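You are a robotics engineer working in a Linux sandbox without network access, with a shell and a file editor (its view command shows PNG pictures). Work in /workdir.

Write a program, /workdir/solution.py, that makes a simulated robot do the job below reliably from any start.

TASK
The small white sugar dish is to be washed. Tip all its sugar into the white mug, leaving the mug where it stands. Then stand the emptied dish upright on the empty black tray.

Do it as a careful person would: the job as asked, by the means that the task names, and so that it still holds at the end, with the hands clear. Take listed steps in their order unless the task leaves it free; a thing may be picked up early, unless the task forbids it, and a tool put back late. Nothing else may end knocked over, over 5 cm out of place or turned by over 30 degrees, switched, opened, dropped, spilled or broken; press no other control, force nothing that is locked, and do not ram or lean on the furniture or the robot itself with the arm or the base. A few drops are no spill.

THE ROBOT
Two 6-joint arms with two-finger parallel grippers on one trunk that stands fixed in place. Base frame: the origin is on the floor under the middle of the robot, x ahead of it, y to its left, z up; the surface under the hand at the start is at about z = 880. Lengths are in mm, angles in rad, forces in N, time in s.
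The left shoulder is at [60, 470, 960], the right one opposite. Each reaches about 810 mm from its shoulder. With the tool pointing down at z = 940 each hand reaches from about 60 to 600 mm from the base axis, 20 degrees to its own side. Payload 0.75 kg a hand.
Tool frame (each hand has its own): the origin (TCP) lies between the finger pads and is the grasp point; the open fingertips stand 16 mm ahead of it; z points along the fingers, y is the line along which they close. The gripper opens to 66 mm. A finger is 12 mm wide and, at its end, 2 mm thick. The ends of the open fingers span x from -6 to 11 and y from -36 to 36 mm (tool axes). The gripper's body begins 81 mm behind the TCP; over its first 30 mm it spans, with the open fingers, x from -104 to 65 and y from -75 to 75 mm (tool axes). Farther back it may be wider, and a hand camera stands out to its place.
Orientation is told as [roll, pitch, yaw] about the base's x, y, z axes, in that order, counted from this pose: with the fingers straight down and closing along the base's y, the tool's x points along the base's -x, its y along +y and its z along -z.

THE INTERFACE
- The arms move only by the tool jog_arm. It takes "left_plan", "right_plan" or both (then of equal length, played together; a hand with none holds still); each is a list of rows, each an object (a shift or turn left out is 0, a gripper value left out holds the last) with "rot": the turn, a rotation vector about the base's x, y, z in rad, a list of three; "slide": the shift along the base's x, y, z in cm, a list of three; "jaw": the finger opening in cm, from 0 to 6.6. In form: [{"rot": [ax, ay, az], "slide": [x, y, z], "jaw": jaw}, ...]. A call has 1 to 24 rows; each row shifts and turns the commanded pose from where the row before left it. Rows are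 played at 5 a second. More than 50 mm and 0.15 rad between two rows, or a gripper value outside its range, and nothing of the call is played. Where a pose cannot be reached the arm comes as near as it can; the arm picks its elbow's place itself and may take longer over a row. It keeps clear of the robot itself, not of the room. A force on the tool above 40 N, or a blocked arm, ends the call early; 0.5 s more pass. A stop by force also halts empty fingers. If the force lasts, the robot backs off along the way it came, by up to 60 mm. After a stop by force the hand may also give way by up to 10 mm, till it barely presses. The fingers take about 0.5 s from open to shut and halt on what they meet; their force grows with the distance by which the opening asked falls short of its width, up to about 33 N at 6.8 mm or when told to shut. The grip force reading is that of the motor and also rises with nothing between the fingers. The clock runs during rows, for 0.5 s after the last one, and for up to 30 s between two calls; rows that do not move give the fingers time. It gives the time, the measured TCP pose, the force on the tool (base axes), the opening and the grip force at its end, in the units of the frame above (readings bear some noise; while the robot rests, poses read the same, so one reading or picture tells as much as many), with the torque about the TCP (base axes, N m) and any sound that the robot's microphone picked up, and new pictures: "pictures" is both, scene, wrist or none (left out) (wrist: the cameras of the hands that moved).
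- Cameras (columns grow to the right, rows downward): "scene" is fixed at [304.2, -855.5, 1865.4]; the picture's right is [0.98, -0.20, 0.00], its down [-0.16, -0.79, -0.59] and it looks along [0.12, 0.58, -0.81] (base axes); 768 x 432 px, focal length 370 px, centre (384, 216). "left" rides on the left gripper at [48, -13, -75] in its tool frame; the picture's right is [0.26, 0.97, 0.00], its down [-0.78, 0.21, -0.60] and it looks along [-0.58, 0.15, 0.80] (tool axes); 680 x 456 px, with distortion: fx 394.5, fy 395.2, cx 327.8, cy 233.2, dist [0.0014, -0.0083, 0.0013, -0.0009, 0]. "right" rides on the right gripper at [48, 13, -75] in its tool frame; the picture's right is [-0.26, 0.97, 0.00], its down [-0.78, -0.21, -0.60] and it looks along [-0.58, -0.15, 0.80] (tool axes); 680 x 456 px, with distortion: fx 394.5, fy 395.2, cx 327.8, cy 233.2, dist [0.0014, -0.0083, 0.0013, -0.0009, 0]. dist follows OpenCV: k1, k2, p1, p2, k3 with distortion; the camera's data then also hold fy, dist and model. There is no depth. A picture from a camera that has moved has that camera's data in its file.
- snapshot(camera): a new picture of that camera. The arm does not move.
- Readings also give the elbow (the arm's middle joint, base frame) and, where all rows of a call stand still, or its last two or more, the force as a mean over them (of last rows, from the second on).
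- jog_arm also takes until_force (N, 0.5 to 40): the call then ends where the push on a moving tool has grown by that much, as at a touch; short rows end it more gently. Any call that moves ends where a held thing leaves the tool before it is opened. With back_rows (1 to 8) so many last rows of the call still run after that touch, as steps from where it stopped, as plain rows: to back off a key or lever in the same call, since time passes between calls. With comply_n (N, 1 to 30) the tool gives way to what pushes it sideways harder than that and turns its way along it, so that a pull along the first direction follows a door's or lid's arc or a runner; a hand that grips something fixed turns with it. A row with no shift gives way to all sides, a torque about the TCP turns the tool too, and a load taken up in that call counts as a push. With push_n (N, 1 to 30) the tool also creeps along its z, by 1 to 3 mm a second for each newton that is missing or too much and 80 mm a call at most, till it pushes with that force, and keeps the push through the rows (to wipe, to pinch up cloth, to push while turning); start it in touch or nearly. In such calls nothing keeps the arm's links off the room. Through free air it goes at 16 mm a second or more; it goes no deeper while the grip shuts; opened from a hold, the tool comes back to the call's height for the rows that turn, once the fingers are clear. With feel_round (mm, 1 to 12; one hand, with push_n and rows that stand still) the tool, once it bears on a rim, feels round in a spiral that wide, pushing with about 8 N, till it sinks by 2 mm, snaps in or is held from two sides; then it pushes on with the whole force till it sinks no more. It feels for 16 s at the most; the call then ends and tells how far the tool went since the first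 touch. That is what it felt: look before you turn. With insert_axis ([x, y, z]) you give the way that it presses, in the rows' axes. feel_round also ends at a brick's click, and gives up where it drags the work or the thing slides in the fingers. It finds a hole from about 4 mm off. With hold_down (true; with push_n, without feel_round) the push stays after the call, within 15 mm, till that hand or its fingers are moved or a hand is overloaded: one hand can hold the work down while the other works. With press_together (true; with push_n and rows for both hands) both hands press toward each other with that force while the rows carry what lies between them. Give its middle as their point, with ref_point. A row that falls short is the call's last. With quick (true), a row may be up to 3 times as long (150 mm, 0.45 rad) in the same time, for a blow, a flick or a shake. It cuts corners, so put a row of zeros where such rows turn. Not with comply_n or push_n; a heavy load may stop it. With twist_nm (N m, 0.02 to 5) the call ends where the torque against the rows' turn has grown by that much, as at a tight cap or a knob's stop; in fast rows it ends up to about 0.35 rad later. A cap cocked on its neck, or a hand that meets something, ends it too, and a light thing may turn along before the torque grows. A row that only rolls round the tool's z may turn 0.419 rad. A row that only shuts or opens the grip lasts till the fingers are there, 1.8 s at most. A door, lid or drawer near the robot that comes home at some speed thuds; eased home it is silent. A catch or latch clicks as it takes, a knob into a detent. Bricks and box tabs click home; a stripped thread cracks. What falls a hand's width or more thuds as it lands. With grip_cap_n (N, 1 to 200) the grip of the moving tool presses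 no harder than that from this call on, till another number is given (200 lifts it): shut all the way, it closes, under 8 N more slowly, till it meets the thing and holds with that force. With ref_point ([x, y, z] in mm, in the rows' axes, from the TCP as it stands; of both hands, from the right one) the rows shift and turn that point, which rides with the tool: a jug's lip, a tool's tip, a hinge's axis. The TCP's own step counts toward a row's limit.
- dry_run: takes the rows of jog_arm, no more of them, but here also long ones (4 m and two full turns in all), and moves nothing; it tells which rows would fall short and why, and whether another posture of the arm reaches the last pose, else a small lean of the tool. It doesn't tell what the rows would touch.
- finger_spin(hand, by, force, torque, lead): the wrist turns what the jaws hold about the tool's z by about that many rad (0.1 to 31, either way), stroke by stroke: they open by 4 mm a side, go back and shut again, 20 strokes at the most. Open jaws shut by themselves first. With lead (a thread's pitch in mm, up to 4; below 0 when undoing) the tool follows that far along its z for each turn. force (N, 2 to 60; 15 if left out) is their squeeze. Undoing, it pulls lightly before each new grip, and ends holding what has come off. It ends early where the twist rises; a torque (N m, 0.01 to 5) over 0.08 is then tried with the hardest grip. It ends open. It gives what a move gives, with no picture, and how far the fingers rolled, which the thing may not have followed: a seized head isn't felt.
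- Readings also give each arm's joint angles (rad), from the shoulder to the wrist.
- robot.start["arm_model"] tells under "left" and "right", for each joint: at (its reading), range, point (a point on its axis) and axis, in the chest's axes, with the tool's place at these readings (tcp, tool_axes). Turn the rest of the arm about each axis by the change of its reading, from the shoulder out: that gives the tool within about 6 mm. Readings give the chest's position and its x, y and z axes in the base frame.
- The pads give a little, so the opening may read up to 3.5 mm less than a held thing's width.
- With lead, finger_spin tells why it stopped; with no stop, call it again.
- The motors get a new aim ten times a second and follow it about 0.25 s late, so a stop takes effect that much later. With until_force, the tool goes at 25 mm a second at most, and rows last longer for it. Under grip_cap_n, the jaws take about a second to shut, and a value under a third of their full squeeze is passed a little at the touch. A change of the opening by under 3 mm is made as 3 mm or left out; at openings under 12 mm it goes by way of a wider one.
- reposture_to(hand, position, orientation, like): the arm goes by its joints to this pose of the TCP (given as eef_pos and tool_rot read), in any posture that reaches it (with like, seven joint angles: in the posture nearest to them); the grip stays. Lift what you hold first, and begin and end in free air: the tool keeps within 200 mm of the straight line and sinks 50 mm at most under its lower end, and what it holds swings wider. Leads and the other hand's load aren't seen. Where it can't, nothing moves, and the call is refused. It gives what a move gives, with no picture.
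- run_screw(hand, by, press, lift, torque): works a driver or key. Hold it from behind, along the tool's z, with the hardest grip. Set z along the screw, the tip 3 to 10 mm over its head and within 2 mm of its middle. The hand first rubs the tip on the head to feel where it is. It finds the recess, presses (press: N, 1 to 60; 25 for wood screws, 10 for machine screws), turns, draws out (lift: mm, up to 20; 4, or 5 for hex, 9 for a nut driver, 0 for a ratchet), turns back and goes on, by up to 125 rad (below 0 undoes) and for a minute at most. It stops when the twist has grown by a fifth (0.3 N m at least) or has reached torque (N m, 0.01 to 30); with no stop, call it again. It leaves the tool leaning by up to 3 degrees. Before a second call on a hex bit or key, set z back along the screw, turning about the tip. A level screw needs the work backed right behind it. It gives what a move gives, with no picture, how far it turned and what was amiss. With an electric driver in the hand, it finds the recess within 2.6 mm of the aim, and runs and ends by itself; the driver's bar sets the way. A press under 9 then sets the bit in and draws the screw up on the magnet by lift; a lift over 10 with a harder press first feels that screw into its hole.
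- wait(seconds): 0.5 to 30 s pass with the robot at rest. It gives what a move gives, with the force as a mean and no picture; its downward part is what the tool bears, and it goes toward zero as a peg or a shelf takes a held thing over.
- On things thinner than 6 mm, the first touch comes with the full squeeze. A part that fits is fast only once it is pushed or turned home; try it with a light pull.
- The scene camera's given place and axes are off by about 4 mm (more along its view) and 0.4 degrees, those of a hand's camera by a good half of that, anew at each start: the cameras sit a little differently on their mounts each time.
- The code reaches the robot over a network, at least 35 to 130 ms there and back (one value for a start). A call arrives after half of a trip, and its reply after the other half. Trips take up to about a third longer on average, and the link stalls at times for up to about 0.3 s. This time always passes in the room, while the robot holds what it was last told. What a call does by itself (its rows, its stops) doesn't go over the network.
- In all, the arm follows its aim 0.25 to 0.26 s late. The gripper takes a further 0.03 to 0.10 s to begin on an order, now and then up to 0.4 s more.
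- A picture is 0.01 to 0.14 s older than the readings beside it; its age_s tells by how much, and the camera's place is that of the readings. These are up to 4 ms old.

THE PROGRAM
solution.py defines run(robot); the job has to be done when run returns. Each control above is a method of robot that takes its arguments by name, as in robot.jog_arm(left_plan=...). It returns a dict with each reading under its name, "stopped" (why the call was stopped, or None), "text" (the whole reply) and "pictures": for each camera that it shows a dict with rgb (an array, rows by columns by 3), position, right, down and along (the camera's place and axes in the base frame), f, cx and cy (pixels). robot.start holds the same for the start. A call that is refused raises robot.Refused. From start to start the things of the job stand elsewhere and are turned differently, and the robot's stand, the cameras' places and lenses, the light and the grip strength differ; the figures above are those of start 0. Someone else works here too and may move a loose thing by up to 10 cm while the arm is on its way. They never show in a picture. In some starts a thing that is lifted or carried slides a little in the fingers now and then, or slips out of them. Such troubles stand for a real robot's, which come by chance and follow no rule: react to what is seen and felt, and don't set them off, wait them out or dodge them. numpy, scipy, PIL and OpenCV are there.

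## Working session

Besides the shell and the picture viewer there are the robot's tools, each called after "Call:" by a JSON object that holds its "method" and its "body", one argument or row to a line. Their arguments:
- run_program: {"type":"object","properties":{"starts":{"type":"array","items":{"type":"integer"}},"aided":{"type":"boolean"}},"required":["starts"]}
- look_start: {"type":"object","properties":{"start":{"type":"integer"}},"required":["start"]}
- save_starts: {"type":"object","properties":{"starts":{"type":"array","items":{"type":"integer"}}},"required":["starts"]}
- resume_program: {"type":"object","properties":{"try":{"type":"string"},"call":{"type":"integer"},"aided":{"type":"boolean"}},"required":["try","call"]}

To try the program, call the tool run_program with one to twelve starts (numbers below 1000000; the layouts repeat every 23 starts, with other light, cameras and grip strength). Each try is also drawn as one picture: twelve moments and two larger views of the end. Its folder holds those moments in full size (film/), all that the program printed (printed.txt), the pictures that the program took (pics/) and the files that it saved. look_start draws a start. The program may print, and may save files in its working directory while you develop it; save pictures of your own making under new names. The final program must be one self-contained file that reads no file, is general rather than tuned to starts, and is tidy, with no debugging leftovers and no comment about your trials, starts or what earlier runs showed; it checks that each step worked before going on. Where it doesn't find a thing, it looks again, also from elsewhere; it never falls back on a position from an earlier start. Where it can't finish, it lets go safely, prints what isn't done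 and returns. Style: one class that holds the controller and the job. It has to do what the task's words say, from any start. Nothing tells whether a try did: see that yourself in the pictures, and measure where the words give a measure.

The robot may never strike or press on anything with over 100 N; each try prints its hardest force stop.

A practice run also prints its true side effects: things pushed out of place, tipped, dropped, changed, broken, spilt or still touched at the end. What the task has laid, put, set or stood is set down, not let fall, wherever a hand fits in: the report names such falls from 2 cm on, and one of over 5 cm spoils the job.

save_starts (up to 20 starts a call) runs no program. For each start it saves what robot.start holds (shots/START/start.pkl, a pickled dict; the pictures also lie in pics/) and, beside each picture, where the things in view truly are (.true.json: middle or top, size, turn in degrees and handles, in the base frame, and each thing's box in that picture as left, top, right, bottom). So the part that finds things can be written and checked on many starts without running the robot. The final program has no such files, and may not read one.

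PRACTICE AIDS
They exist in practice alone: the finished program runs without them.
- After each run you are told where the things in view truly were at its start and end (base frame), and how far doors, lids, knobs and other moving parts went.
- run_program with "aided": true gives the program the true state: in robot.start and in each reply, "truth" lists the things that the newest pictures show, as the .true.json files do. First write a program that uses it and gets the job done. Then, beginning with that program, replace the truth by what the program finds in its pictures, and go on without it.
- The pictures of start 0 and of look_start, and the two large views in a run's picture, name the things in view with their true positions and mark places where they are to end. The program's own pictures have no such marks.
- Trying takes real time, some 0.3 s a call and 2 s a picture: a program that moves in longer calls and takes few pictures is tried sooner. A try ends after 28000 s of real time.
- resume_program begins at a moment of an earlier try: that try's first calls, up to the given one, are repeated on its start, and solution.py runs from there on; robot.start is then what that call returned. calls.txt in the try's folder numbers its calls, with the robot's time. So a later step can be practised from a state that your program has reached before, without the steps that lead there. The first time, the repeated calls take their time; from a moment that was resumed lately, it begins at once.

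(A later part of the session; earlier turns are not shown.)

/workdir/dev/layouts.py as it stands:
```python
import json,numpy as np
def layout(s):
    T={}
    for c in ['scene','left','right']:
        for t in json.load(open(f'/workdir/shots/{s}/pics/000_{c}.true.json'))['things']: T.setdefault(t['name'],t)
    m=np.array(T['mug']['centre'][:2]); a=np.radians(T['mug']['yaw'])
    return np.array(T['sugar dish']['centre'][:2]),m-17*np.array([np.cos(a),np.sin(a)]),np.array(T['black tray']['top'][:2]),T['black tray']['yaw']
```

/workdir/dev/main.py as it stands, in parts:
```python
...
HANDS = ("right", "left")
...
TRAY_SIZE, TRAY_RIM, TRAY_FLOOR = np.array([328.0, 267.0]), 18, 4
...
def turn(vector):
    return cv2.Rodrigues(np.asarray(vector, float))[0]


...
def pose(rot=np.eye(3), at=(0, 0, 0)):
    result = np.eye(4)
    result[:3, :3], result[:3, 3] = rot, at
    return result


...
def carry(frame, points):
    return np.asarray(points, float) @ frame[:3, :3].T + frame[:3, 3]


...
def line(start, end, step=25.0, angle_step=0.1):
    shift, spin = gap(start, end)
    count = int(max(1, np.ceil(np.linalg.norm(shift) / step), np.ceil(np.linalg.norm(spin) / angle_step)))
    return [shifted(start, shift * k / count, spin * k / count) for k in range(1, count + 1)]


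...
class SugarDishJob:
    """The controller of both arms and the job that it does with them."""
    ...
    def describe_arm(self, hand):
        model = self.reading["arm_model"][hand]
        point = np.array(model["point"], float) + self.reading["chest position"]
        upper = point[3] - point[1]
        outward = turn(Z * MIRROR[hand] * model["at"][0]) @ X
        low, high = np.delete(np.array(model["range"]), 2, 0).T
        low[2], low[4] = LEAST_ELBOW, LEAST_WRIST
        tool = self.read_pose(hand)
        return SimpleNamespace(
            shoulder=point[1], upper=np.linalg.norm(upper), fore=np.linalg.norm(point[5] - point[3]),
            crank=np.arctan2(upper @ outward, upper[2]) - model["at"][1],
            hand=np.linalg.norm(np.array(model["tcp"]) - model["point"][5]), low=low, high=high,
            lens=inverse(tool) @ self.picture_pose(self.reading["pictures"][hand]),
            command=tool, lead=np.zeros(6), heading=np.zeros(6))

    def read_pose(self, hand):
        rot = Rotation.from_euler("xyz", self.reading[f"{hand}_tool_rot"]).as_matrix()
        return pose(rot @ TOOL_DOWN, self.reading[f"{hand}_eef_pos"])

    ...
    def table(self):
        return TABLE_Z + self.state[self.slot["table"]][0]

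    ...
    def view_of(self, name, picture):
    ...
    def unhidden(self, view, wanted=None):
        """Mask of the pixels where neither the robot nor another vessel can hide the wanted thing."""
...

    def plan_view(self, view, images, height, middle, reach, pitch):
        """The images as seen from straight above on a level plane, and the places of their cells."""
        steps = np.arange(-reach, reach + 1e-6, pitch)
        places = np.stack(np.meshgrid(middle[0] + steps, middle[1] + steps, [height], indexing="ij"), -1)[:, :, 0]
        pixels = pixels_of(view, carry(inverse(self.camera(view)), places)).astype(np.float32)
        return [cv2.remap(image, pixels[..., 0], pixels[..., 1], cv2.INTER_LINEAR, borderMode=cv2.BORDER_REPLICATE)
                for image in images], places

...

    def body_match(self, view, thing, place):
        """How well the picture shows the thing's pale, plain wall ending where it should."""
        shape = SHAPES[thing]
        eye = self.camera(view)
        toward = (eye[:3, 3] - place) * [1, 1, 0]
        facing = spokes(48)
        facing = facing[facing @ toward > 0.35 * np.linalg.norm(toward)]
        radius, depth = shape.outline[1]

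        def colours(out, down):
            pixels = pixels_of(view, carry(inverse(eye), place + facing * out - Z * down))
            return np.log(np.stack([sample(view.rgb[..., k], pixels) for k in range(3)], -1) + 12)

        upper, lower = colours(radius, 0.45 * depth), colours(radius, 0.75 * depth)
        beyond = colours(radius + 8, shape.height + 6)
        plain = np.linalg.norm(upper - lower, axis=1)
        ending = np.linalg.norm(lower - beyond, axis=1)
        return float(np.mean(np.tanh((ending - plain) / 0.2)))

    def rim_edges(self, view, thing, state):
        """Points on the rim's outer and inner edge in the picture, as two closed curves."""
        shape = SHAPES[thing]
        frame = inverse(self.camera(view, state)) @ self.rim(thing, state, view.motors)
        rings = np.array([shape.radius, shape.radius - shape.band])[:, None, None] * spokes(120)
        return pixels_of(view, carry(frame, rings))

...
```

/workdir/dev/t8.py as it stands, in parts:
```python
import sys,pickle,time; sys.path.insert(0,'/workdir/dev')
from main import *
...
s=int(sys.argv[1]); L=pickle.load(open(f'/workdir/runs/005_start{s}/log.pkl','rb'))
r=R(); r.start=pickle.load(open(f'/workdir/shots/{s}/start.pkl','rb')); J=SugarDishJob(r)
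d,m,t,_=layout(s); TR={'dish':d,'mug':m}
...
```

View /tmp/t8_0.png

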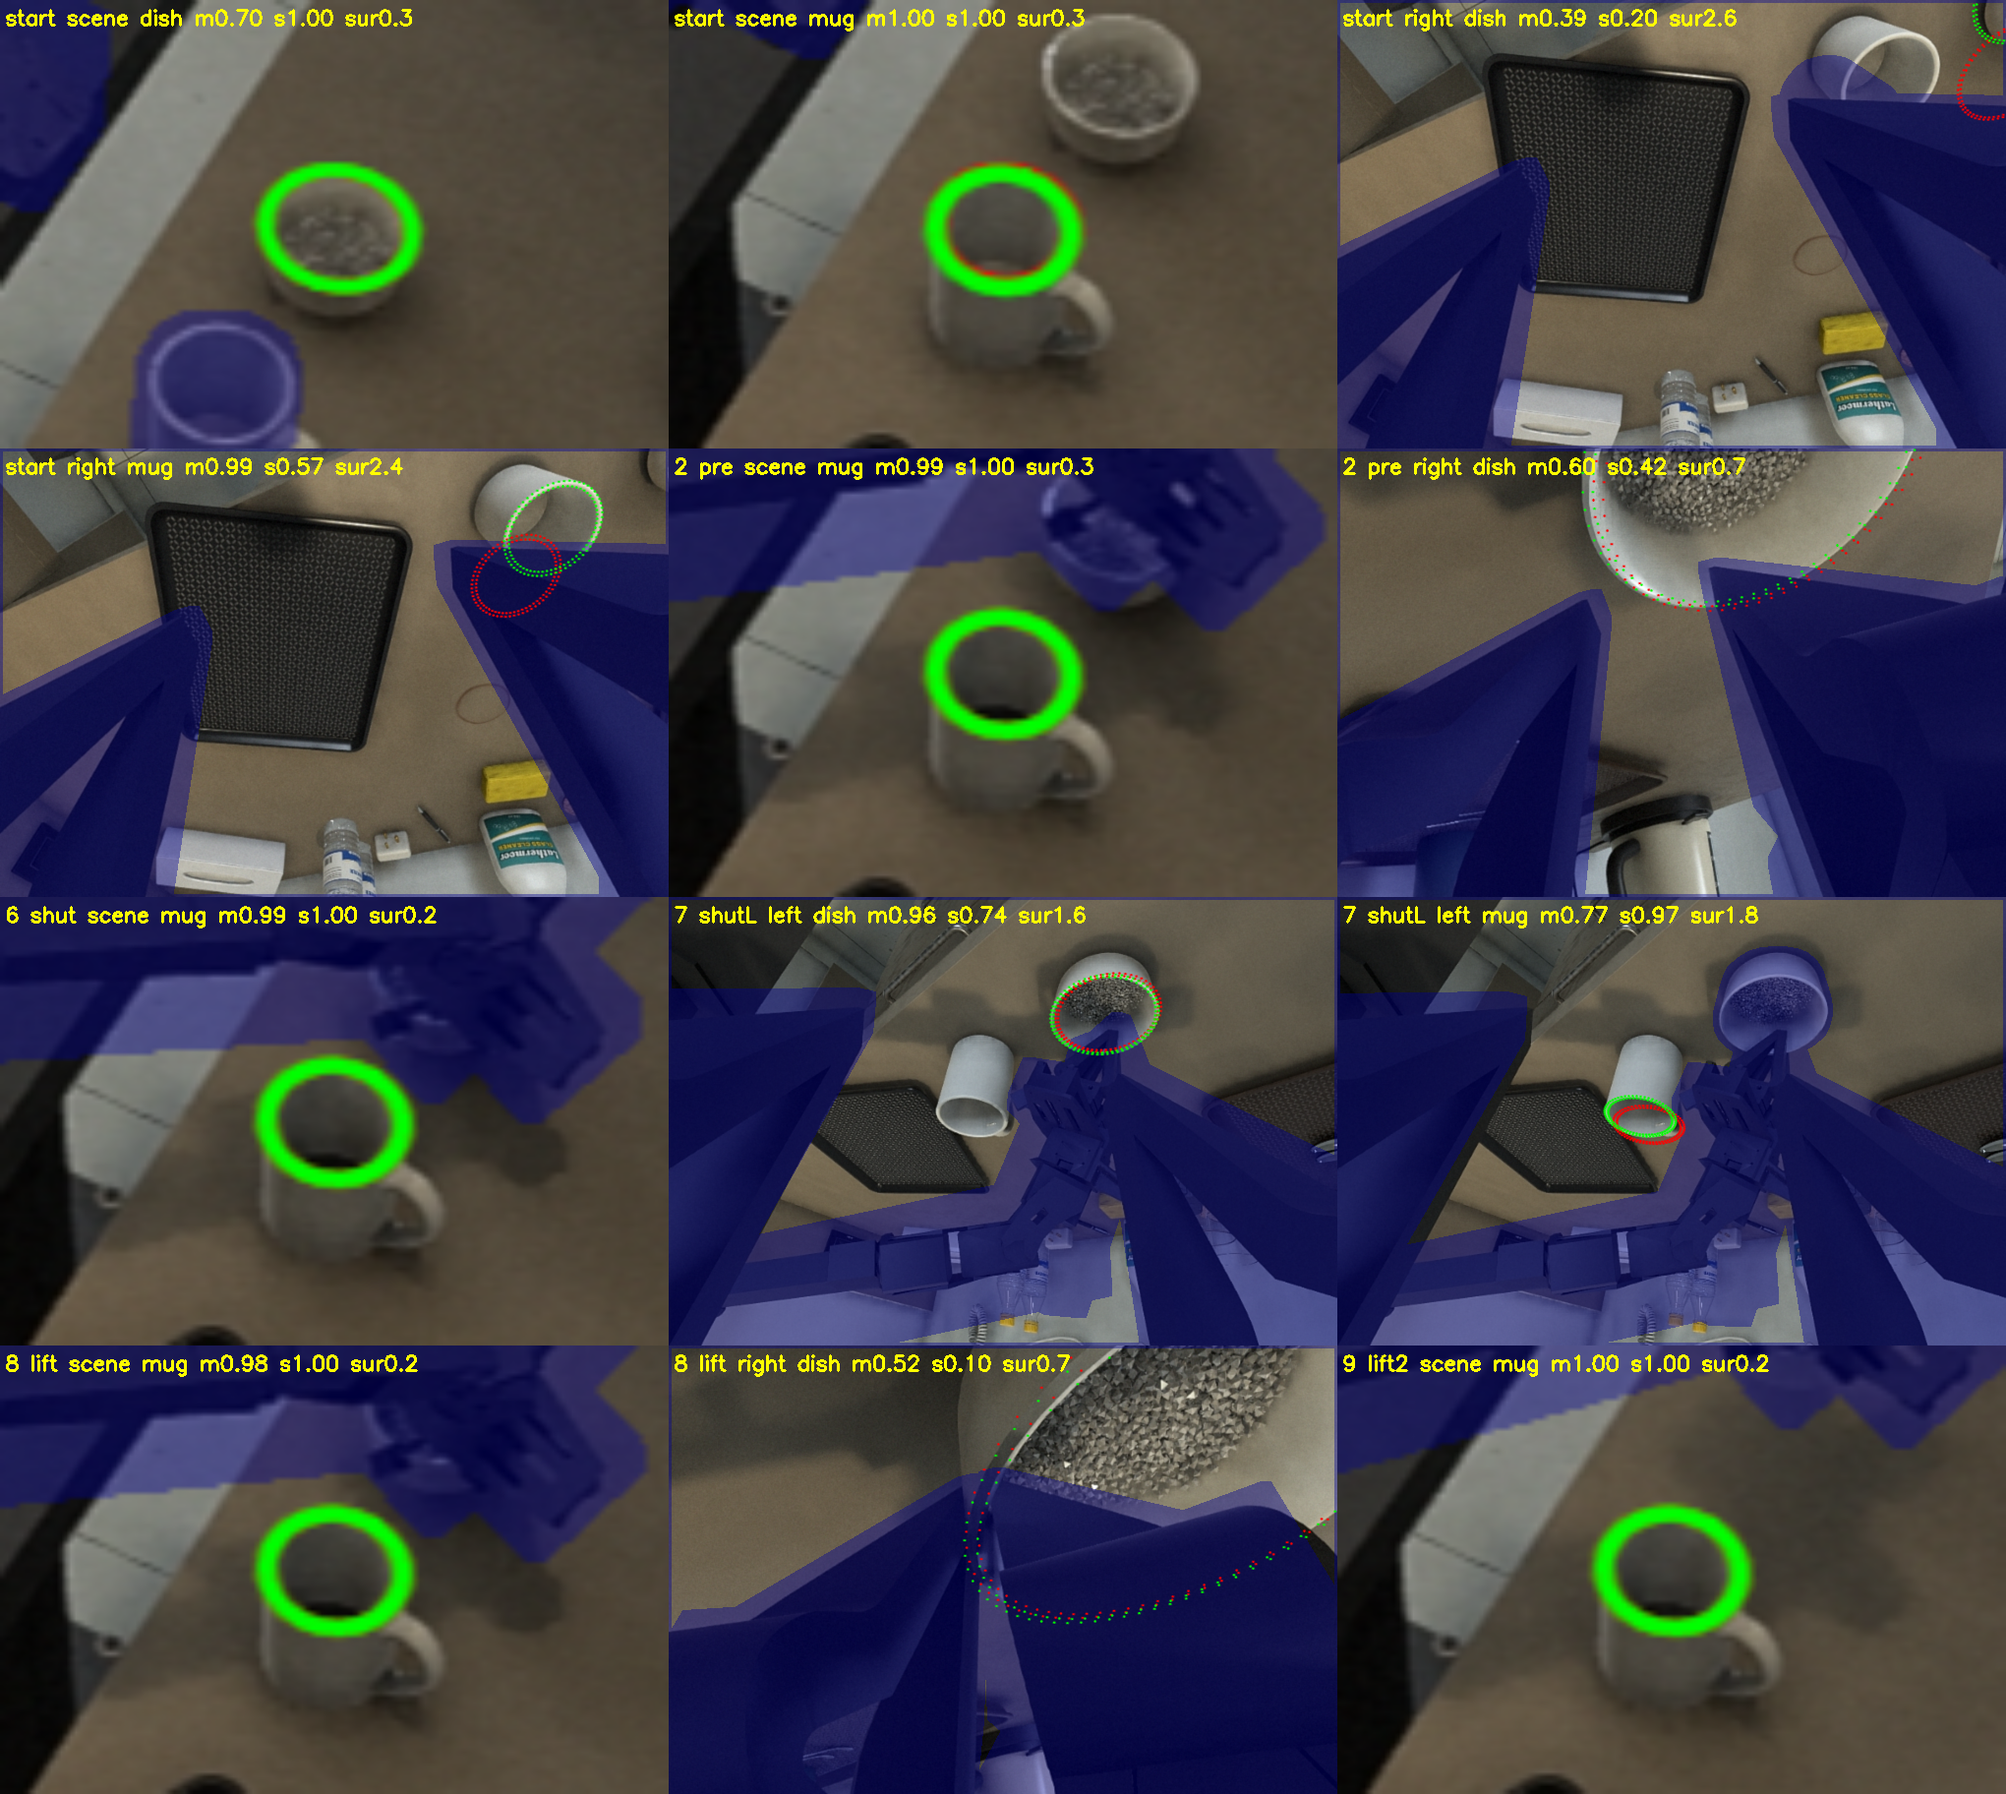

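```bash
cd /workdir; cat > dev/t9.py <<'E'
import sys,pickle,time; sys.path.insert(0,'/workdir/dev')
from main import *
from layouts import layout
np.set_printoptions(linewidth=220,suppress=True,precision=2)
class R: pass
tiles=[]
for s in list(range(23))+[40]:
    r=R(); r.start=pickle.load(open(f'/workdir/shots/{s}/start.pkl','rb')); J=SugarDishJob(r)
    v=J.view_of('scene',r.start['pictures']['scene']); d,m,t,_=layout(s)
    print(s,v.frame[:3,3].round(0),[r.start[h+'_eef_pos'] for h in HANDS],[r.start[h+'_tool_rot'] for h in HANDS])
    (rgb,cl),pl=J.plan_view(v,[v.rgb,J.unhidden(v)],890,(520,-100),700,3)
    im=(rgb*1.5*(0.5+0.5*cl[...,None])).clip(0,255).astype(np.uint8)[100:367][::-1,::-1].copy()
    for x in (300,500,700): cv2.line(im,(0,int((919-x)/3)),(8,int((919-x)/3)),(255,255,0))
    cv2.putText(im,str(s),(5,25),0,0.7,(255,255,0),2); tiles.append(im)
cv2.imwrite('/tmp/t9.png',np.vstack([np.hstack(tiles[i:i+4]) for i in range(0,24,4)])[...,::-1])
E
python dev/t9.py
```

```text
0 [ 304. -856. 1865.] [[302.9, -289.1, 1216.5], [300.5, 470.2, 1157.9]] [[-0.003, 0.004, 0.0], [0.0, 0.007, -0.002]]
1 [ 611. -757. 1906.] [[268.1, -321.1, 1216.5], [300.1, 470.1, 1158.5]] [[-0.004, 0.002, 0.003], [0.0, 0.005, 0.0]]
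2 [ 835. -733. 1590.] [[300.7, -470.3, 1158.2], [300.1, 469.6, 1157.9]] [[-0.002, 0.007, -0.003], [0.0, 0.008, 0.002]]
3 [ 584. -686. 1942.] [[279.2, -218.2, 1215.2], [300.4, 470.3, 1157.9]] [[-0.007, 0.005, 0.0], [0.0, 0.007, 0.0]]
4 [-352. -429. 1875.] [[228.2, -350.3, 1216.6], [300.4, 469.6, 1158.3]] [[-0.002, 0.005, 0.0], [0.0, 0.007, 0.002]]
5 [ 842.  449. 1918.] [[286.6, -208.6, 1215.4], [300.7, 470.1, 1158.0]] [[-0.009, 0.005, 0.0], [0.0, 0.007, -0.002]]
6 [ 302.  561. 1975.] [[298.5, -354.1, 1216.5], [300.4, 470.5, 1158.0]] [[-0.005, 0.005, -0.002], [0.0, 0.005, 0.0]]
7 [ 514.  788. 1713.] [[272.1, -227.2, 1215.6], [300.4, 469.8, 1158.2]] [[-0.009, 0.005, 0.0], [-0.002, 0.007, -0.002]]
8 [ 388. -827. 1824.] [[276.0, -222.6, 1215.8], [300.7, 469.4, 1158.3]] [[-0.007, 0.005, 0.0], [0.0, 0.007, 0.0]]
9 [ 600.  596. 1919.] [[307.1, -283.6, 1215.6], [300.4, 469.8, 1158.2]] [[-0.003, 0.007, 0.002], [0.002, 0.005, 0.002]]
10 [ 452. -872. 1810.] [[298.0, -294.6, 1216.7], [300.1, 469.6, 1157.8]] [[-0.006, 0.003, 0.002], [0.0, 0.009, 0.0]]
11 [ 780.  742. 1682.] [[266.4, -234.0, 1215.6], [300.5, 470.5, 1157.9]] [[-0.007, 0.005, 0.0], [0.0, 0.007, -0.002]]
12 [ 579. -702. 1977.] [[304.2, -287.4, 1216.2], [300.1, 470.3, 1157.9]] [[-0.004, 0.005, 0.0], [0.0, 0.007, -0.002]]
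13 [ 292.  608. 1899.] [[272.9, -225.7, 1215.9], [300.2, 470.4, 1158.4]] [[-0.007, 0.003, 0.0], [0.0, 0.006, -0.002]]
14 [ 850. -734. 1915.] [[263.4, -325.9, 1216.2], [300.1, 469.9, 1158.1]] [[-0.005, 0.005, 0.002], [0.002, 0.007, 0.002]]
15 [ 619. -695. 1900.] [[299.9, -292.1, 1215.8], [300.8, 470.1, 1157.4]] [[-0.007, 0.005, -0.002], [-0.002, 0.009, -0.002]]
16 [ 799.  580. 1860.] [[297.0, -295.2, 1216.5], [300.3, 470.2, 1158.2]] [[-0.006, 0.003, -0.002], [0.0, 0.007, 0.0]]
17 [ 523.  659. 1905.] [[269.3, -229.8, 1215.5], [299.7, 469.5, 1158.2]] [[-0.005, 0.007, 0.003], [0.002, 0.007, 0.002]]
18 [ 567.  571. 1922.] [[301.3, -291.2, 1215.7], [300.6, 470.2, 1158.1]] [[-0.007, 0.007, 0.002], [0.0, 0.007, -0.002]]
19 [ 468. -785. 1906.] [[286.3, -208.0, 1215.2], [300.5, 469.7, 1158.0]] [[-0.007, 0.007, 0.002], [0.0, 0.005, 0.0]]
20 [ 410. -745. 1930.] [[254.8, -332.5, 1217.1], [300.3, 469.8, 1158.2]] [[-0.002, 0.003, -0.002], [0.002, 0.007, 0.0]]
21 [ 812.  670. 1744.] [[300.5, -469.8, 1157.8], [300.4, 470.1, 1158.0]] [[0.0, 0.007, -0.002], [-0.002, 0.007, -0.002]]
22 [ 789.  696. 1741.] [[275.0, -223.7, 1215.5], [300.1, 470.3, 1158.0]] [[-0.007, 0.005, 0.002], [0.0, 0.007, -0.002]]
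40 [ 372.  779. 1760.] [[282.2, -213.8, 1215.7], [299.8, 469.4, 1158.3]] [[-0.006, 0.007, 0.002], [0.002, 0.007, 0.002]]
```

View /tmp/t9.png

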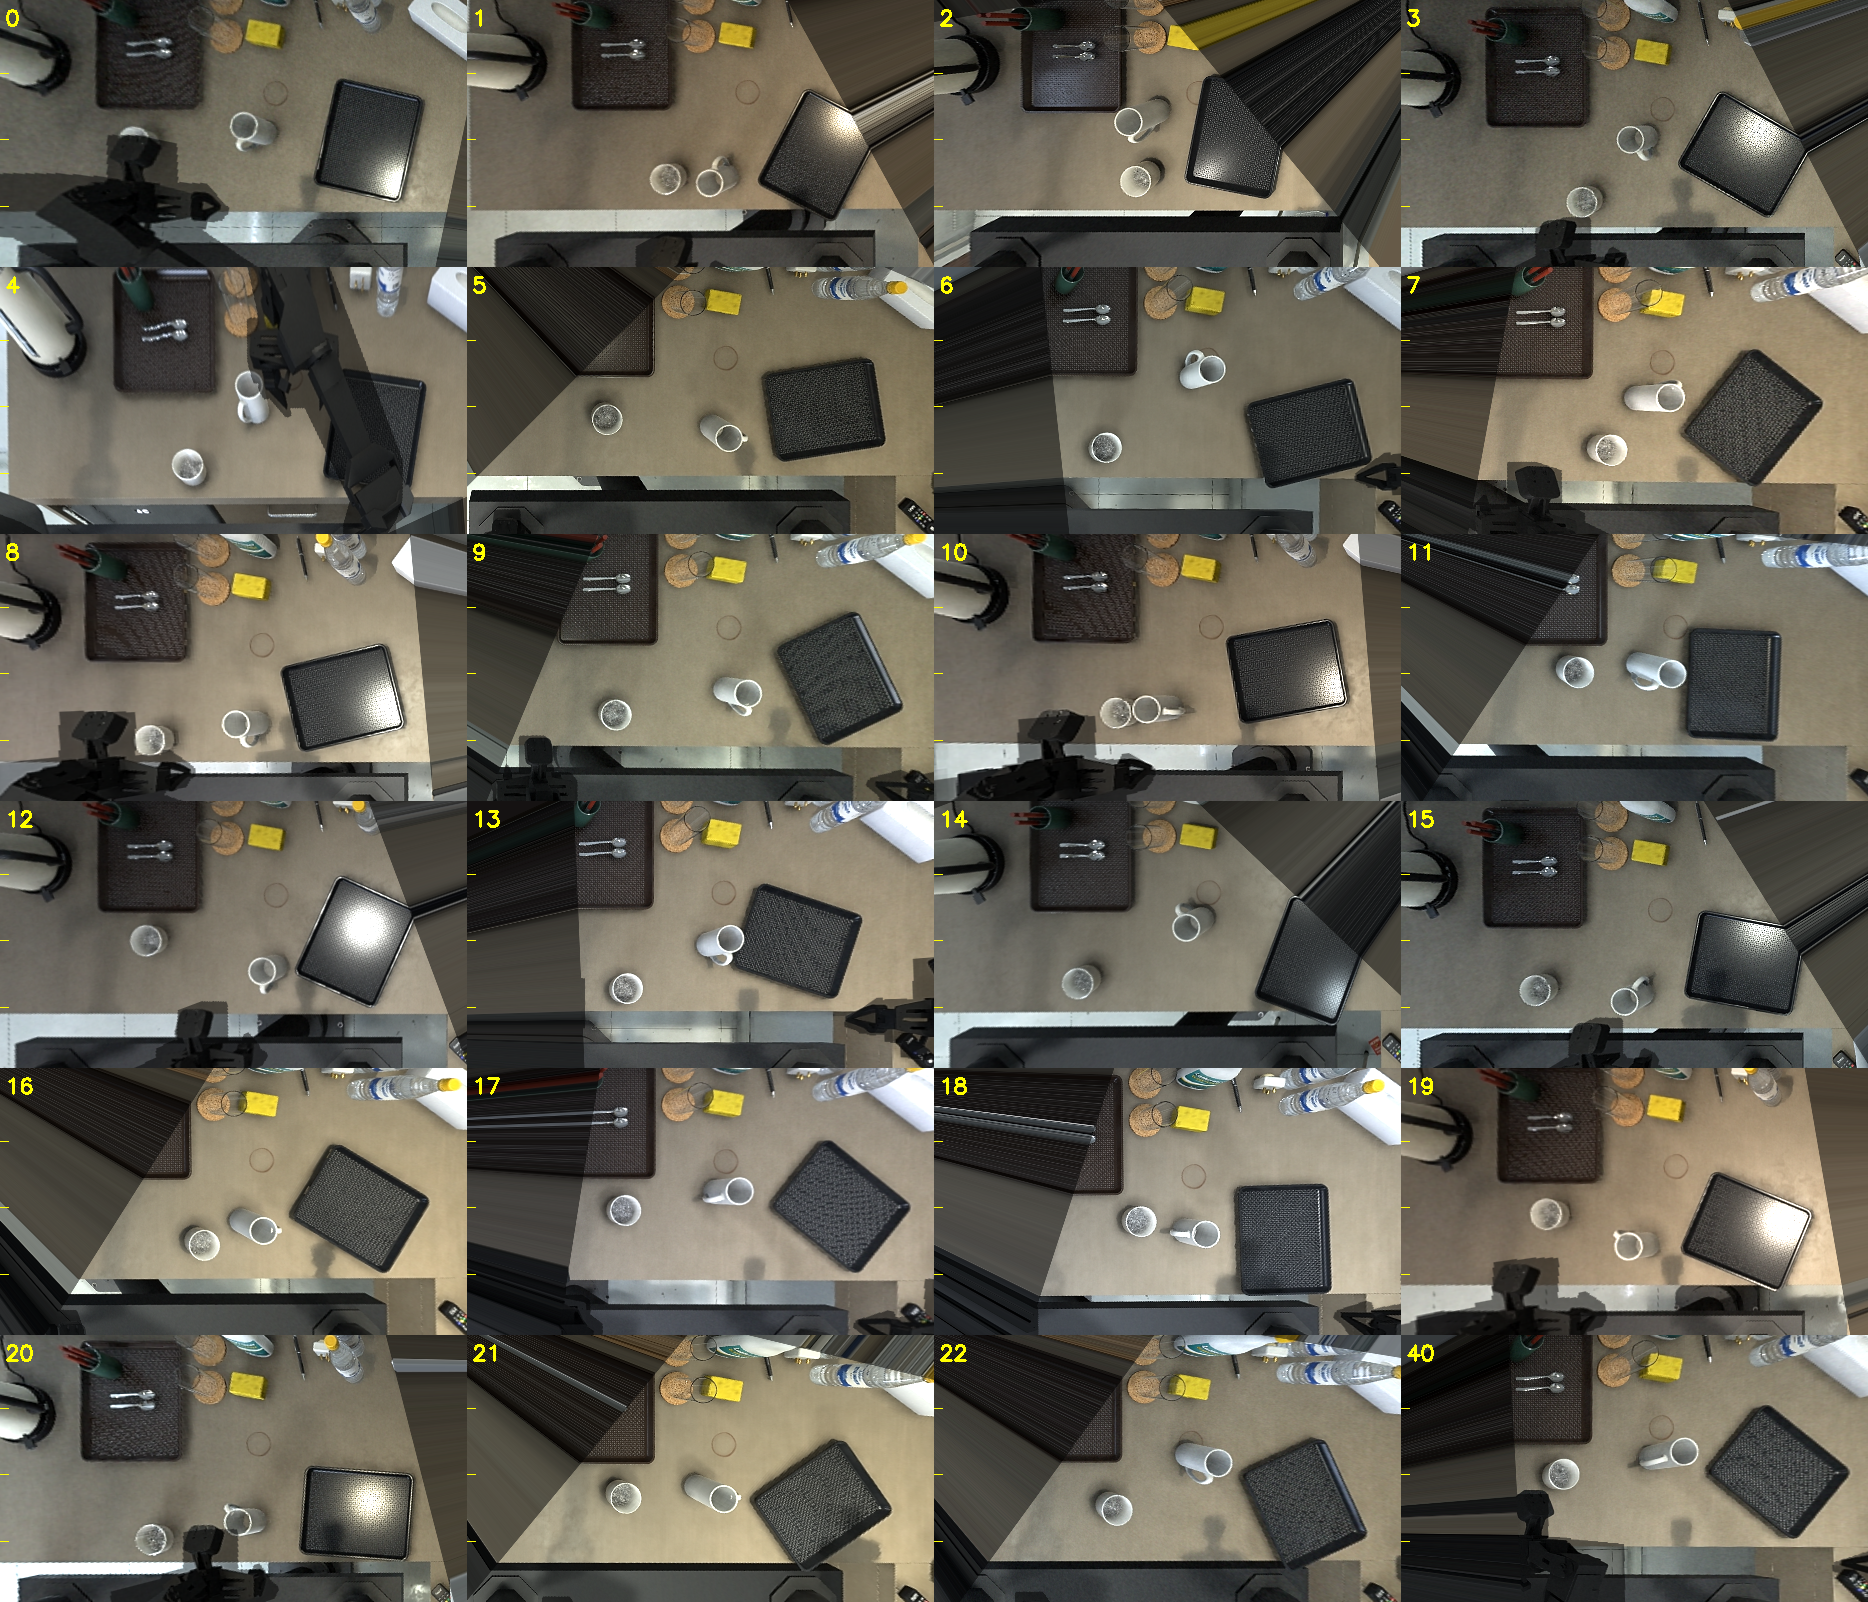

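```bash
cd /workdir; python - <<'E'
s=open('dev/main.py').read()
a=s.index('    def body_match('); b=s.index('    def rim_edges(')
s=s[:a]+s[b:]
s=s.replace('''    def plan_view(self, view, images, height, middle, reach, pitch):
        """The images as seen from straight above on a level plane, and the places of their cells."""
        steps = np.arange(-reach, reach + 1e-6, pitch)
        places = np.stack(np.meshgrid(middle[0] + steps, middle[1] + steps, [height], indexing="ij"), -1)[:, :, 0]
''','''    def plan_view(self, view, images, height, middle, reach, pitch, yaw=0.0):
        """The images as seen from straight above on a level plane, and the places of their cells."""
        steps = np.arange(-reach, reach + 1e-6, pitch)
        cells = np.stack(np.meshgrid(steps, steps, [0], indexing="ij"), -1)[:, :, 0]
        places = carry(pose(turn(Z * yaw), (middle[0], middle[1], height)), cells)
''')
s+='''
    # ------------------------------------------------------------------ the tray

    def tray_match(self, views, middle, reach):
        """Score and frame of the best dark rectangle of the tray's size."""
        pitch, best = 5, (0, None)
        half = np.rint(TRAY_SIZE / 2 / pitch).astype(int)
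        images = [[cv2.GaussianBlur(view.log, (0, 0), 0.6 if view.name == "scene" else 1.5), self.unhidden(view)]
                  for view in views]
        for yaw in np.radians(np.arange(0, 180, 4)):
            total, count = np.zeros(2)
            plans = [self.plan_view(view, pair, self.table() + 0.7 * TRAY_RIM, middle, reach + 200, pitch, yaw)
                     for view, pair in zip(views, images)]
            for axis, sign in product((0, 1), (1, -1)):
                step, shown = 0, 0
                for (grey, clear), _ in plans:
                    inner, outer = (np.min([np.roll(grey, -sign * k, axis) for k in band], 0)
                                    for band in ((-3, -2, -1), (2, 3)))
                    visible = np.roll(clear, 3 * sign, axis) * np.roll(clear, -3 * sign, axis)
                    step, shown = step + visible * np.tanh((outer - inner) / 0.3), shown + visible
                length = 2 * half[1 - axis] - 7
                side = [np.roll(uniform_filter1d(part / np.maximum(shown, 1), length, 1 - axis), -sign * half[axis], axis)
                        for part in (step, shown)]
                total, count = total + side[0] / 4, count + side[1] / 4
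            score = (total / np.maximum(count, 0.8))[40:-40, 40:-40]
            peak = np.unravel_index(score.argmax(), score.shape)
            if score[peak] > best[0]:
                best = score[peak], pose(turn(Z * yaw), plans[0][1][40:-40, 40:-40][peak])
        return best
'''
open('dev/main.py','w').write(s)
E
cat > dev/t10.py <<'E'
import sys,pickle,time; sys.path.insert(0,'/workdir/dev')
from main import *
from layouts import layout
np.set_printoptions(linewidth=220,suppress=True,precision=0)
class R: pass
for s in range(int(sys.argv[1]),int(sys.argv[2])):
    r=R(); r.start=pickle.load(open(f'/workdir/shots/{s}/start.pkl','rb')); J=SugarDishJob(r)
    V={n:J.view_of(n,r.start['pictures'][n]) for n in ('scene','right','left')}; d,m,t,yaw=layout(s); o=f'{s:2d}'; t0=time.time()
    for names,mid,reach in ((['scene'],(450,-450),300),(['right'],(450,-450),300),(['scene'],(600,220),250),(['left'],(600,220),250)):
        sc,f=J.tray_match([V[n] for n in names],mid,reach)
        if f is None: o+=' | none'; continue
        o+=f' | {names[0]} {sc:.2f} '+(f'e{np.linalg.norm(f[:2,3]-t):4.0f} yaw {(np.degrees(np.arctan2(f[1,0],f[0,0]))-yaw+90)%180-90:4.0f}' if mid[1]<0 else f'{f[:2,3]}')
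    print(o,'%.1fs'%(time.time()-t0))
E
python dev/t10.py 0 24 & python dev/t10.py 24 48 > /tmp/o2; wait; cat /tmp/o2
```

```text
 0 | scene 1.00 e   4 yaw    1 | right 0.96 e  13 yaw    5 | scene 0.73 [718. 151.] | left 0.54 [768. 432.] 0.7s
 1 | scene 0.95 e   5 yaw    0 | right 0.99 e  30 yaw    8 | scene 0.71 [732. 125.] | left 0.53 [832. 435.] 0.6s
 2 | scene 0.80 e   3 yaw    3 | right 0.78 e  26 yaw   -1 | scene 0.71 [727. 174.] | left 0.48 [812. 400.] 0.7s
 3 | scene 1.00 e   5 yaw    0 | right 0.99 e  34 yaw   -4 | scene 0.73 [679. 182.] | left 0.50 [752. 310.] 0.6s
 4 | scene 0.61 e  11 yaw   -3 | right 1.00 e  38 yaw    1 | scene 0.72 [666.  98.] | left 0.48 [762. 419.] 0.6s
 5 | scene 0.99 e   7 yaw    1 | right 0.71 e  20 yaw   -3 | scene 0.52 [745. 160.] | left 0.51 [812. 317.] 0.6s
 6 | scene 0.99 e  10 yaw    0 | right 0.85 e  19 yaw   -4 | scene 0.68 [845. 130.] | left 0.49 [798. 369.] 0.6s
 7 | scene 0.86 e  17 yaw   -2 | right 0.87 e  17 yaw   -2 | scene 0.68 [709. 181.] | left 0.50 [815. 340.] 0.6s
 8 | scene 1.00 e   3 yaw    1 | right 0.89 e  22 yaw    5 | scene 0.73 [659. 183.] | left 0.53 [713. 461.] 0.6s
 9 | scene 0.97 e   8 yaw   -2 | right 0.99 e  14 yaw    2 | scene 0.63 [724. 186.] | left 0.48 [832. 314.] 0.6s
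10 | scene 1.00 e   3 yaw   -1 | right 0.77 e  25 yaw   -1 | scene 0.74 [818. 143.] | left 0.50 [832. 487.] 0.6s
11 | scene 0.95 e   3 yaw   -2 | right 0.97 e  37 yaw    2 | scene 0.61 [748. 115.] | left 0.50 [820. 381.] 0.6s
12 | scene 1.00 e   1 yaw    0 | right 0.97 e  21 yaw    0 | scene 0.73 [818. 147.] | left 0.51 [753. 450.] 0.6s
13 | scene 0.97 e   9 yaw    4 | right 0.96 e  16 yaw    0 | scene 0.60 [726. 194.] | left 0.48 [790. 421.] 0.6s
14 | scene 0.80 e  19 yaw    1 | right 0.91 e  24 yaw    5 | scene 0.75 [728. 151.] | left 0.55 [758. 431.] 0.6s
15 | scene 1.00 e   6 yaw    0 | right 1.00 e   6 yaw    0 | scene 0.74 [679. 192.] | left 0.49 [772. 311.] 0.6s
16 | scene 0.99 e  13 yaw    2 | right 0.96 e   5 yaw    2 | scene 0.43 [348. 159.] | left 0.48 [755. 405.] 0.6s
17 | scene 0.99 e   1 yaw    1 | right 0.83 e  32 yaw    5 | scene 0.55 [795. 165.] | left 0.49 [830. 285.] 0.6s
18 | scene 0.98 e  13 yaw   -1 | right 0.68 e  33 yaw   -1 | scene 0.51 [694. 161.] | left 0.49 [765. 405.] 0.6s
19 | scene 0.97 e  13 yaw   -3 | right 0.83 e   7 yaw   -3 | scene 0.75 [703. 149.] | left 0.52 [828. 477.] 0.6s
20 | scene 1.00 e  11 yaw   -1 | right 0.99 e   4 yaw   -5 | scene 0.72 [666. 187.] | left 0.52 [837. 318.] 0.6s
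21 | scene 0.89 e   3 yaw   -1 | right 0.67 e   2 yaw   -5 | scene 0.54 [385. 180.] | left 0.51 [728. 456.] 0.6s
22 | scene 0.94 e   9 yaw   -1 | right 0.57 e  10 yaw    3 | scene 0.58 [390. 180.] | left 0.51 [792. 317.] 0.6s
23 | scene 1.00 e   4 yaw    1 | right 0.88 e  17 yaw    5 | scene 0.74 [808. 147.] | left 0.53 [764. 426.] 0.6s
24 | scene 0.94 e  22 yaw    0 | right 0.99 e  34 yaw    8 | scene 0.63 [713. 129.] | left 0.52 [822. 436.] 0.7s
25 | scene 0.78 e   3 yaw    3 | right 1.00 e  22 yaw   -1 | scene 0.71 [809. 178.] | left 0.47 [844. 399.] 0.6s
26 | scene 0.99 e  10 yaw    0 | right 1.00 e  25 yaw   -4 | scene 0.52 [390. 145.] | left 0.49 [752. 310.] 0.6s
27 | scene 0.99 e  25 yaw    1 | right 1.00 e  40 yaw    5 | scene 0.59 [710.  77.] | left 0.47 [788. 446.] 0.6s
28 | scene 0.94 e  11 yaw    1 | right 0.63 e  24 yaw   89 | scene 0.63 [740. 160.] | left 0.50 [812. 312.] 0.6s
29 | scene 0.81 e  16 yaw   -5 | right 0.61 e  13 yaw   -5 | scene 0.74 [738. 140.] | left 0.50 [795. 379.] 0.6s
30 | scene 0.98 e   3 yaw   -2 | right 0.83 e  20 yaw   -6 | scene 0.48 [716. 189.] | left 0.50 [813. 330.] 0.6s
31 | scene 0.89 e  24 yaw    0 | right 0.96 e  31 yaw    4 | scene 0.40 [394. 209.] | left 0.53 [712. 454.] 0.6s
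32 | scene 0.88 e   5 yaw    2 | right 1.00 e   5 yaw    2 | scene 0.73 [729. 190.] | left 0.47 [850. 310.] 0.7s
33 | scene 0.84 e   7 yaw   -1 | right 0.86 e  16 yaw   -1 | scene 0.62 [702. 146.] | left 0.53 [832. 487.] 0.7s
34 | scene 1.00 e   9 yaw   -2 | right 0.66 e  35 yaw   -2 | scene 0.76 [808. 147.] | left 0.53 [814. 377.] 0.6s
35 | scene 1.00 e   4 yaw    0 | right 0.97 e  26 yaw    0 | scene 0.73 [727. 136.] | left 0.49 [796. 374.] 0.6s
36 | scene 0.89 e  25 yaw    0 | right 0.95 e  16 yaw    0 | scene 0.48 [721. 184.] | left 0.47 [827. 304.] 0.6s
37 | scene 1.00 e   6 yaw    1 | right 0.92 e  24 yaw    5 | scene 0.76 [722. 146.] | left 0.55 [762. 429.] 0.6s
38 | scene 0.99 e   6 yaw    0 | right 0.94 e  13 yaw    0 | scene 0.55 [668. 197.] | left 0.52 [778. 309.] 0.6s
39 | scene 0.99 e   6 yaw    2 | right 0.88 e  13 yaw    2 | scene 0.48 [745. 160.] | left 0.50 [749. 410.] 0.6s
40 | scene 0.96 e  11 yaw    1 | right 0.86 e  39 yaw    5 | scene 0.63 [790. 160.] | left 0.50 [835. 280.] 0.6s
41 | scene 0.69 e  36 yaw   -1 | right 0.82 e  37 yaw   -1 | scene 0.76 [684. 192.] | left 0.46 [736. 306.] 0.6s
42 | scene 0.99 e   9 yaw    1 | right 1.00 e  14 yaw    1 | scene 0.61 [825. 125.] | left 0.55 [828. 477.] 0.6s
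43 | scene 0.98 e   7 yaw    3 | right 0.94 e  11 yaw   -5 | scene 0.69 [760. 209.] | left 0.48 [775. 428.] 0.6s
44 | scene 0.98 e  14 yaw   -1 | right 0.63 e  10 yaw    3 | scene 0.71 [661. 202.] | left 0.47 [741. 450.] 0.6s
45 | scene 0.90 e  13 yaw   -1 | right 0.61 e  10 yaw    3 | scene 0.53 [685. 160.] | left 0.51 [792. 322.] 0.6s
46 | scene 1.00 e  15 yaw    1 | right 0.97 e  19 yaw    5 | scene 0.72 [807. 162.] | left 0.54 [787. 414.] 0.6s
47 | scene 0.88 e  16 yaw    0 | right 1.00 e  25 yaw    8 | scene 0.54 [750. 100.] | left 0.52 [823. 441.] 0.6s
```

```bash
cd /workdir; sed -i 's/for band in ((-3, -2, -1), (2, 3)))/for band in ((-3, -2, -1), (3, 4)))/; s/visible = np.roll(clear, 3 \* sign, axis) \* np.roll(clear, -3 \* sign, axis)/visible = np.roll(clear, 3 * sign, axis) * np.roll(clear, -4 * sign, axis)/' dev/main.py; cat > dev/t10.py <<'E'
import sys,pickle,time; sys.path.insert(0,'/workdir/dev')
from main import *
from layouts import layout
np.set_printoptions(linewidth=220,suppress=True,precision=0)
class R: pass
for s in range(int(sys.argv[1]),int(sys.argv[2])):
    r=R(); r.start=pickle.load(open(f'/workdir/shots/{s}/start.pkl','rb')); J=SugarDishJob(r)
    V={n:J.view_of(n,r.start['pictures'][n]) for n in ('scene','right','left')}; d,m,t,yaw=layout(s); o=f'{s:2d}'; t0=time.time()
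    for names,mid,reach in ((['scene'],(450,-450),300),(['right'],(450,-450),300),(['scene'],(600,220),250)):
        v=V[names[0]]
        sc,f=J.tray_match([V[n] for n in names],mid,reach)
        if f is None: o+=' | none'; continue
        (rgb,cl),_=J.plan_view(v,[cv2.GaussianBlur(v.rgb,(0,0),1.5),J.unhidden(v)],884,f[:2,3],100,5,np.arctan2(f[1,0],f[0,0]))
        c=np.log(rgb[cl>.9]+5); 
        o+=f' | {names[0]} {sc:.2f} '+(f'e{np.linalg.norm(f[:2,3]-t):4.0f}' if mid[1]<0 else f'{f[:2,3]}')+f' rb {np.median(c[:,0]-c[:,2]):5.2f} rg {np.median(c[:,0]-c[:,1]):5.2f}'
    print(o)
E
python dev/t10.py 0 31 & python dev/t10.py 31 63 > /tmp/o2; wait; cat /tmp/o2
```

```text
 0 | scene 1.00 e   4 rb -0.02 rg -0.04 | right 0.96 e  13 rb -0.01 rg -0.02 | scene 0.75 [723. 151.] rb  0.07 rg  0.04
 1 | scene 0.94 e   5 rb  0.13 rg  0.05 | right 1.00 e  25 rb  0.06 rg  0.01 | scene 0.77 [732. 125.] rb  0.19 rg  0.11
 2 | scene 0.80 e  12 rb  0.02 rg -0.01 | right 0.70 e  27 rb  0.02 rg -0.03 | scene 0.71 [727. 174.] rb -0.00 rg  0.02
 3 | scene 1.00 e   5 rb  0.06 rg -0.01 | right 0.99 e  34 rb -0.04 rg -0.04 | scene 0.77 [684. 187.] rb  0.10 rg  0.06
 4 | scene 0.62 e  10 rb -0.06 rg -0.04 | right 1.00 e  38 rb -0.03 rg -0.03 | scene 0.74 [814.  97.] rb  0.04 rg  0.04
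 5 | scene 1.00 e   8 rb  0.05 rg -0.02 | right 0.78 e  24 rb  0.02 rg -0.02 | scene 0.53 [745. 160.] rb  0.22 rg  0.09
 6 | scene 1.00 e  14 rb -0.05 rg -0.05 | right 0.83 e  14 rb -0.05 rg -0.04 | scene 0.82 [775. 115.] rb  0.09 rg  0.04
 7 | scene 0.99 e  17 rb  0.08 rg  0.02 | right 0.87 e  14 rb  0.05 rg  0.00 | scene 0.65 [706. 184.] rb  0.24 rg  0.12
 8 | scene 1.00 e   3 rb  0.02 rg -0.01 | right 0.89 e  35 rb -0.03 rg -0.03 | scene 0.75 [751. 185.] rb  0.11 rg  0.09
 9 | scene 0.99 e   7 rb -0.01 rg -0.05 | right 0.98 e   9 rb  0.07 rg  0.01 | scene 0.69 [765. 150.] rb  0.11 rg  0.04
10 | scene 1.00 e   3 rb  0.06 rg  0.02 | right 0.78 e  30 rb -0.02 rg -0.02 | scene 0.75 [813. 142.] rb  0.15 rg  0.09
11 | scene 0.99 e   3 rb -0.09 rg -0.07 | right 0.99 e  36 rb -0.08 rg -0.06 | scene 0.60 [748. 115.] rb  0.02 rg  0.02
12 | scene 1.00 e   1 rb  0.01 rg -0.01 | right 0.97 e  21 rb -0.06 rg -0.03 | scene 0.74 [818. 147.] rb  0.06 rg  0.06
13 | scene 0.99 e   1 rb -0.03 rg -0.03 | right 0.96 e  21 rb -0.02 rg -0.02 | scene 0.63 [775. 165.] rb  0.08 rg  0.06
14 | scene 0.79 e  19 rb -0.08 rg -0.06 | right 0.92 e  21 rb -0.13 rg -0.09 | scene 0.75 [733. 150.] rb  0.02 rg  0.02
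15 | scene 1.00 e   6 rb -0.05 rg -0.05 | right 1.00 e   6 rb -0.05 rg -0.04 | scene 0.74 [679. 197.] rb  0.00 rg  0.02
16 | scene 1.00 e  13 rb  0.04 rg -0.01 | right 0.97 e   2 rb  0.07 rg  0.02 | scene 0.45 [348. 159.] rb  0.20 rg  0.05
17 | scene 1.00 e   6 rb -0.09 rg -0.03 | right 0.83 e  32 rb -0.07 rg -0.01 | scene 0.65 [765. 160.] rb  0.06 rg  0.07
18 | scene 1.00 e  13 rb -0.11 rg -0.06 | right 0.68 e  29 rb -0.09 rg -0.04 | scene 0.51 [715. 155.] rb  0.13 rg  0.09
19 | scene 0.98 e  13 rb  0.12 rg  0.05 | right 0.83 e  14 rb  0.00 rg  0.00 | scene 0.76 [788. 152.] rb  0.26 rg  0.15
20 | scene 1.00 e  11 rb  0.13 rg  0.02 | right 0.98 e   1 rb -0.10 rg -0.07 | scene 0.73 [684. 192.] rb  0.01 rg  0.01
21 | scene 0.91 e   5 rb  0.05 rg -0.02 | right 0.65 e   2 rb -0.05 rg -0.06 | scene 0.55 [390. 180.] rb  0.22 rg  0.04
22 | scene 0.95 e   9 rb -0.03 rg -0.04 | right 0.56 e   6 rb -0.05 rg -0.05 | scene 0.57 [385. 185.] rb  0.14 rg  0.03
23 | scene 1.00 e   4 rb  0.06 rg  0.01 | right 0.87 e  18 rb  0.01 rg -0.01 | scene 0.77 [803. 147.] rb  0.20 rg  0.13
24 | scene 0.96 e  22 rb  0.09 rg  0.03 | right 0.99 e  34 rb  0.00 rg -0.02 | scene 0.64 [715. 132.] rb  0.16 rg  0.10
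25 | scene 0.77 e   3 rb  0.00 rg -0.02 | right 1.00 e  18 rb  0.08 rg  0.02 | scene 0.72 [809. 178.] rb  0.06 rg  0.04
26 | scene 1.00 e  10 rb  0.08 rg  0.01 | right 1.00 e  25 rb -0.03 rg -0.04 | scene 0.54 [390. 145.] rb  0.27 rg  0.08
27 | scene 0.99 e  25 rb -0.10 rg -0.06 | right 1.00 e  40 rb -0.00 rg -0.00 | scene 0.66 [720.  70.] rb  0.07 rg  0.04
28 | scene 0.98 e   9 rb -0.10 rg -0.09 | right 0.63 e  24 rb  0.10 rg  0.03 | scene 0.66 [765. 155.] rb  0.07 rg  0.02
29 | scene 0.78 e  39 rb -0.14 rg -0.06 | right 0.61 e   8 rb -0.03 rg  0.01 | scene 0.76 [738. 140.] rb  0.03 rg  0.05
30 | scene 0.99 e   3 rb  0.06 rg  0.00 | right 0.86 e  23 rb  0.09 rg  0.02 | scene 0.56 [765. 155.] rb  0.19 rg  0.09
31 | scene 0.95 e  19 rb  0.15 rg  0.05 | right 0.98 e  33 rb  0.00 rg -0.01 | scene 0.41 [394. 209.] rb  0.30 rg  0.11
32 | scene 0.88 e   6 rb -0.01 rg -0.02 | right 1.00 e   5 rb -0.03 rg -0.03 | scene 0.76 [736. 190.] rb  0.10 rg  0.07
33 | scene 0.84 e   6 rb -0.18 rg -0.09 | right 0.94 e  13 rb -0.19 rg -0.08 | scene 0.64 [713. 148.] rb -0.05 rg -0.00
34 | scene 1.00 e   9 rb  0.03 rg  0.01 | right 0.66 e  35 rb -0.14 rg -0.09 | scene 0.79 [808. 151.] rb  0.04 rg  0.04
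35 | scene 1.00 e   4 rb -0.11 rg -0.08 | right 0.97 e  26 rb -0.08 rg -0.05 | scene 0.75 [814. 142.] rb -0.01 rg  0.01
36 | scene 0.89 e  19 rb  0.08 rg  0.00 | right 0.96 e  23 rb  0.10 rg  0.02 | scene 0.48 [721. 184.] rb  0.15 rg  0.08
37 | scene 1.00 e   6 rb  0.05 rg -0.01 | right 0.93 e  21 rb -0.02 rg -0.03 | scene 0.76 [717. 146.] rb  0.21 rg  0.11
38 | scene 1.00 e   9 rb -0.12 rg -0.07 | right 0.93 e  13 rb -0.07 rg -0.02 | scene 0.70 [720. 160.] rb  0.03 rg  0.03
39 | scene 1.00 e   5 rb  0.02 rg -0.00 | right 0.88 e  22 rb -0.00 rg  0.00 | scene 0.48 [745. 160.] rb  0.19 rg  0.12
40 | scene 1.00 e  11 rb -0.03 rg -0.03 | right 0.86 e  39 rb -0.06 rg -0.06 | scene 0.63 [825. 170.] rb  0.14 rg  0.07
41 | scene 0.77 e  16 rb -0.09 rg -0.05 | right 0.82 e  37 rb -0.15 rg -0.09 | scene 0.78 [689. 192.] rb -0.00 rg  0.02
42 | scene 1.00 e   8 rb -0.07 rg -0.06 | right 1.00 e  12 rb -0.16 rg -0.11 | scene 0.76 [755. 110.] rb  0.07 rg  0.04
43 | scene 0.98 e   9 rb  0.06 rg  0.03 | right 0.91 e   7 rb -0.20 rg -0.15 | scene 0.73 [805. 209.] rb  0.15 rg  0.10
44 | scene 0.99 e  10 rb  0.04 rg -0.00 | right 0.61 e  12 rb -0.02 rg -0.03 | scene 0.72 [813. 193.] rb  0.09 rg  0.05
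45 | scene 0.92 e  18 rb -0.06 rg -0.06 | right 0.60 e  11 rb -0.02 rg -0.04 | scene 0.56 [375. 170.] rb  0.13 rg  0.02
46 | scene 1.00 e  15 rb  0.13 rg  0.01 | right 0.97 e  19 rb  0.09 rg  0.00 | scene 0.75 [802. 157.] rb  0.09 rg  0.05
47 | scene 0.92 e  21 rb  0.05 rg  0.03 | right 1.00 e  19 rb -0.08 rg -0.05 | scene 0.55 [763. 106.] rb  0.25 rg  0.15
48 | scene 1.00 e   9 rb  0.12 rg  0.03 | right 1.00 e  25 rb -0.01 rg -0.04 | scene 0.55 [760. 160.] rb  0.31 rg  0.16
49 | scene 1.00 e  19 rb  0.07 rg  0.02 | right 0.99 e  34 rb  0.05 rg -0.00 | scene 0.48 [385. 145.] rb  0.25 rg  0.09
50 | scene 0.99 e  11 rb  0.07 rg  0.00 | right 1.00 e  37 rb -0.06 rg -0.04 | scene 0.76 [685.  87.] rb  0.10 rg  0.06
51 | scene 1.00 e   6 rb  0.01 rg -0.01 | right 0.74 e  20 rb -0.02 rg -0.03 | scene 0.67 [760. 155.] rb  0.20 rg  0.12
52 | scene 0.96 e  11 rb -0.10 rg -0.08 | right 0.81 e  13 rb -0.10 rg -0.09 | scene 0.70 [813. 148.] rb  0.01 rg  0.00
53 | scene 1.00 e  14 rb  0.00 rg -0.01 | right 0.87 e  11 rb  0.06 rg  0.04 | scene 0.48 [369. 183.] rb  0.19 rg  0.07
54 | scene 0.99 e   9 rb  0.09 rg  0.02 | right 0.94 e  29 rb  0.10 rg  0.03 | scene 0.66 [720. 165.] rb  0.23 rg  0.12
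55 | scene 0.98 e  17 rb  0.00 rg -0.04 | right 0.88 e  22 rb -0.03 rg -0.04 | scene 0.45 [719. 191.] rb  0.12 rg  0.06
56 | scene 0.99 e  15 rb  0.11 rg  0.02 | right 0.79 e  23 rb  0.05 rg  0.00 | scene 0.68 [719. 142.] rb  0.20 rg  0.11
57 | scene 0.98 e  14 rb  0.03 rg  0.01 | right 1.00 e  35 rb -0.03 rg -0.01 | scene 0.60 [760. 120.] rb  0.17 rg  0.11
58 | scene 0.94 e  16 rb -0.01 rg -0.01 | right 0.90 e  31 rb -0.06 rg -0.02 | scene 0.61 [765. 125.] rb  0.12 rg  0.09
59 | scene 0.89 e   4 rb -0.08 rg -0.08 | right 0.96 e  16 rb -0.10 rg -0.08 | scene 0.69 [760. 160.] rb  0.09 rg  0.03
60 | scene 0.99 e   7 rb  0.00 rg -0.03 | right 0.92 e  26 rb -0.03 rg -0.04 | scene 0.65 [770. 105.] rb  0.14 rg  0.08
61 | scene 0.66 e  26 rb -0.06 rg -0.06 | right 0.96 e  13 rb -0.11 rg -0.08 | scene 0.73 [690. 195.] rb  0.09 rg  0.05
62 | scene 1.00 e  35 rb -0.06 rg -0.04 | right 0.87 e  17 rb -0.04 rg -0.02 | scene 0.42 [345. 181.] rb  0.12 rg  0.04
```

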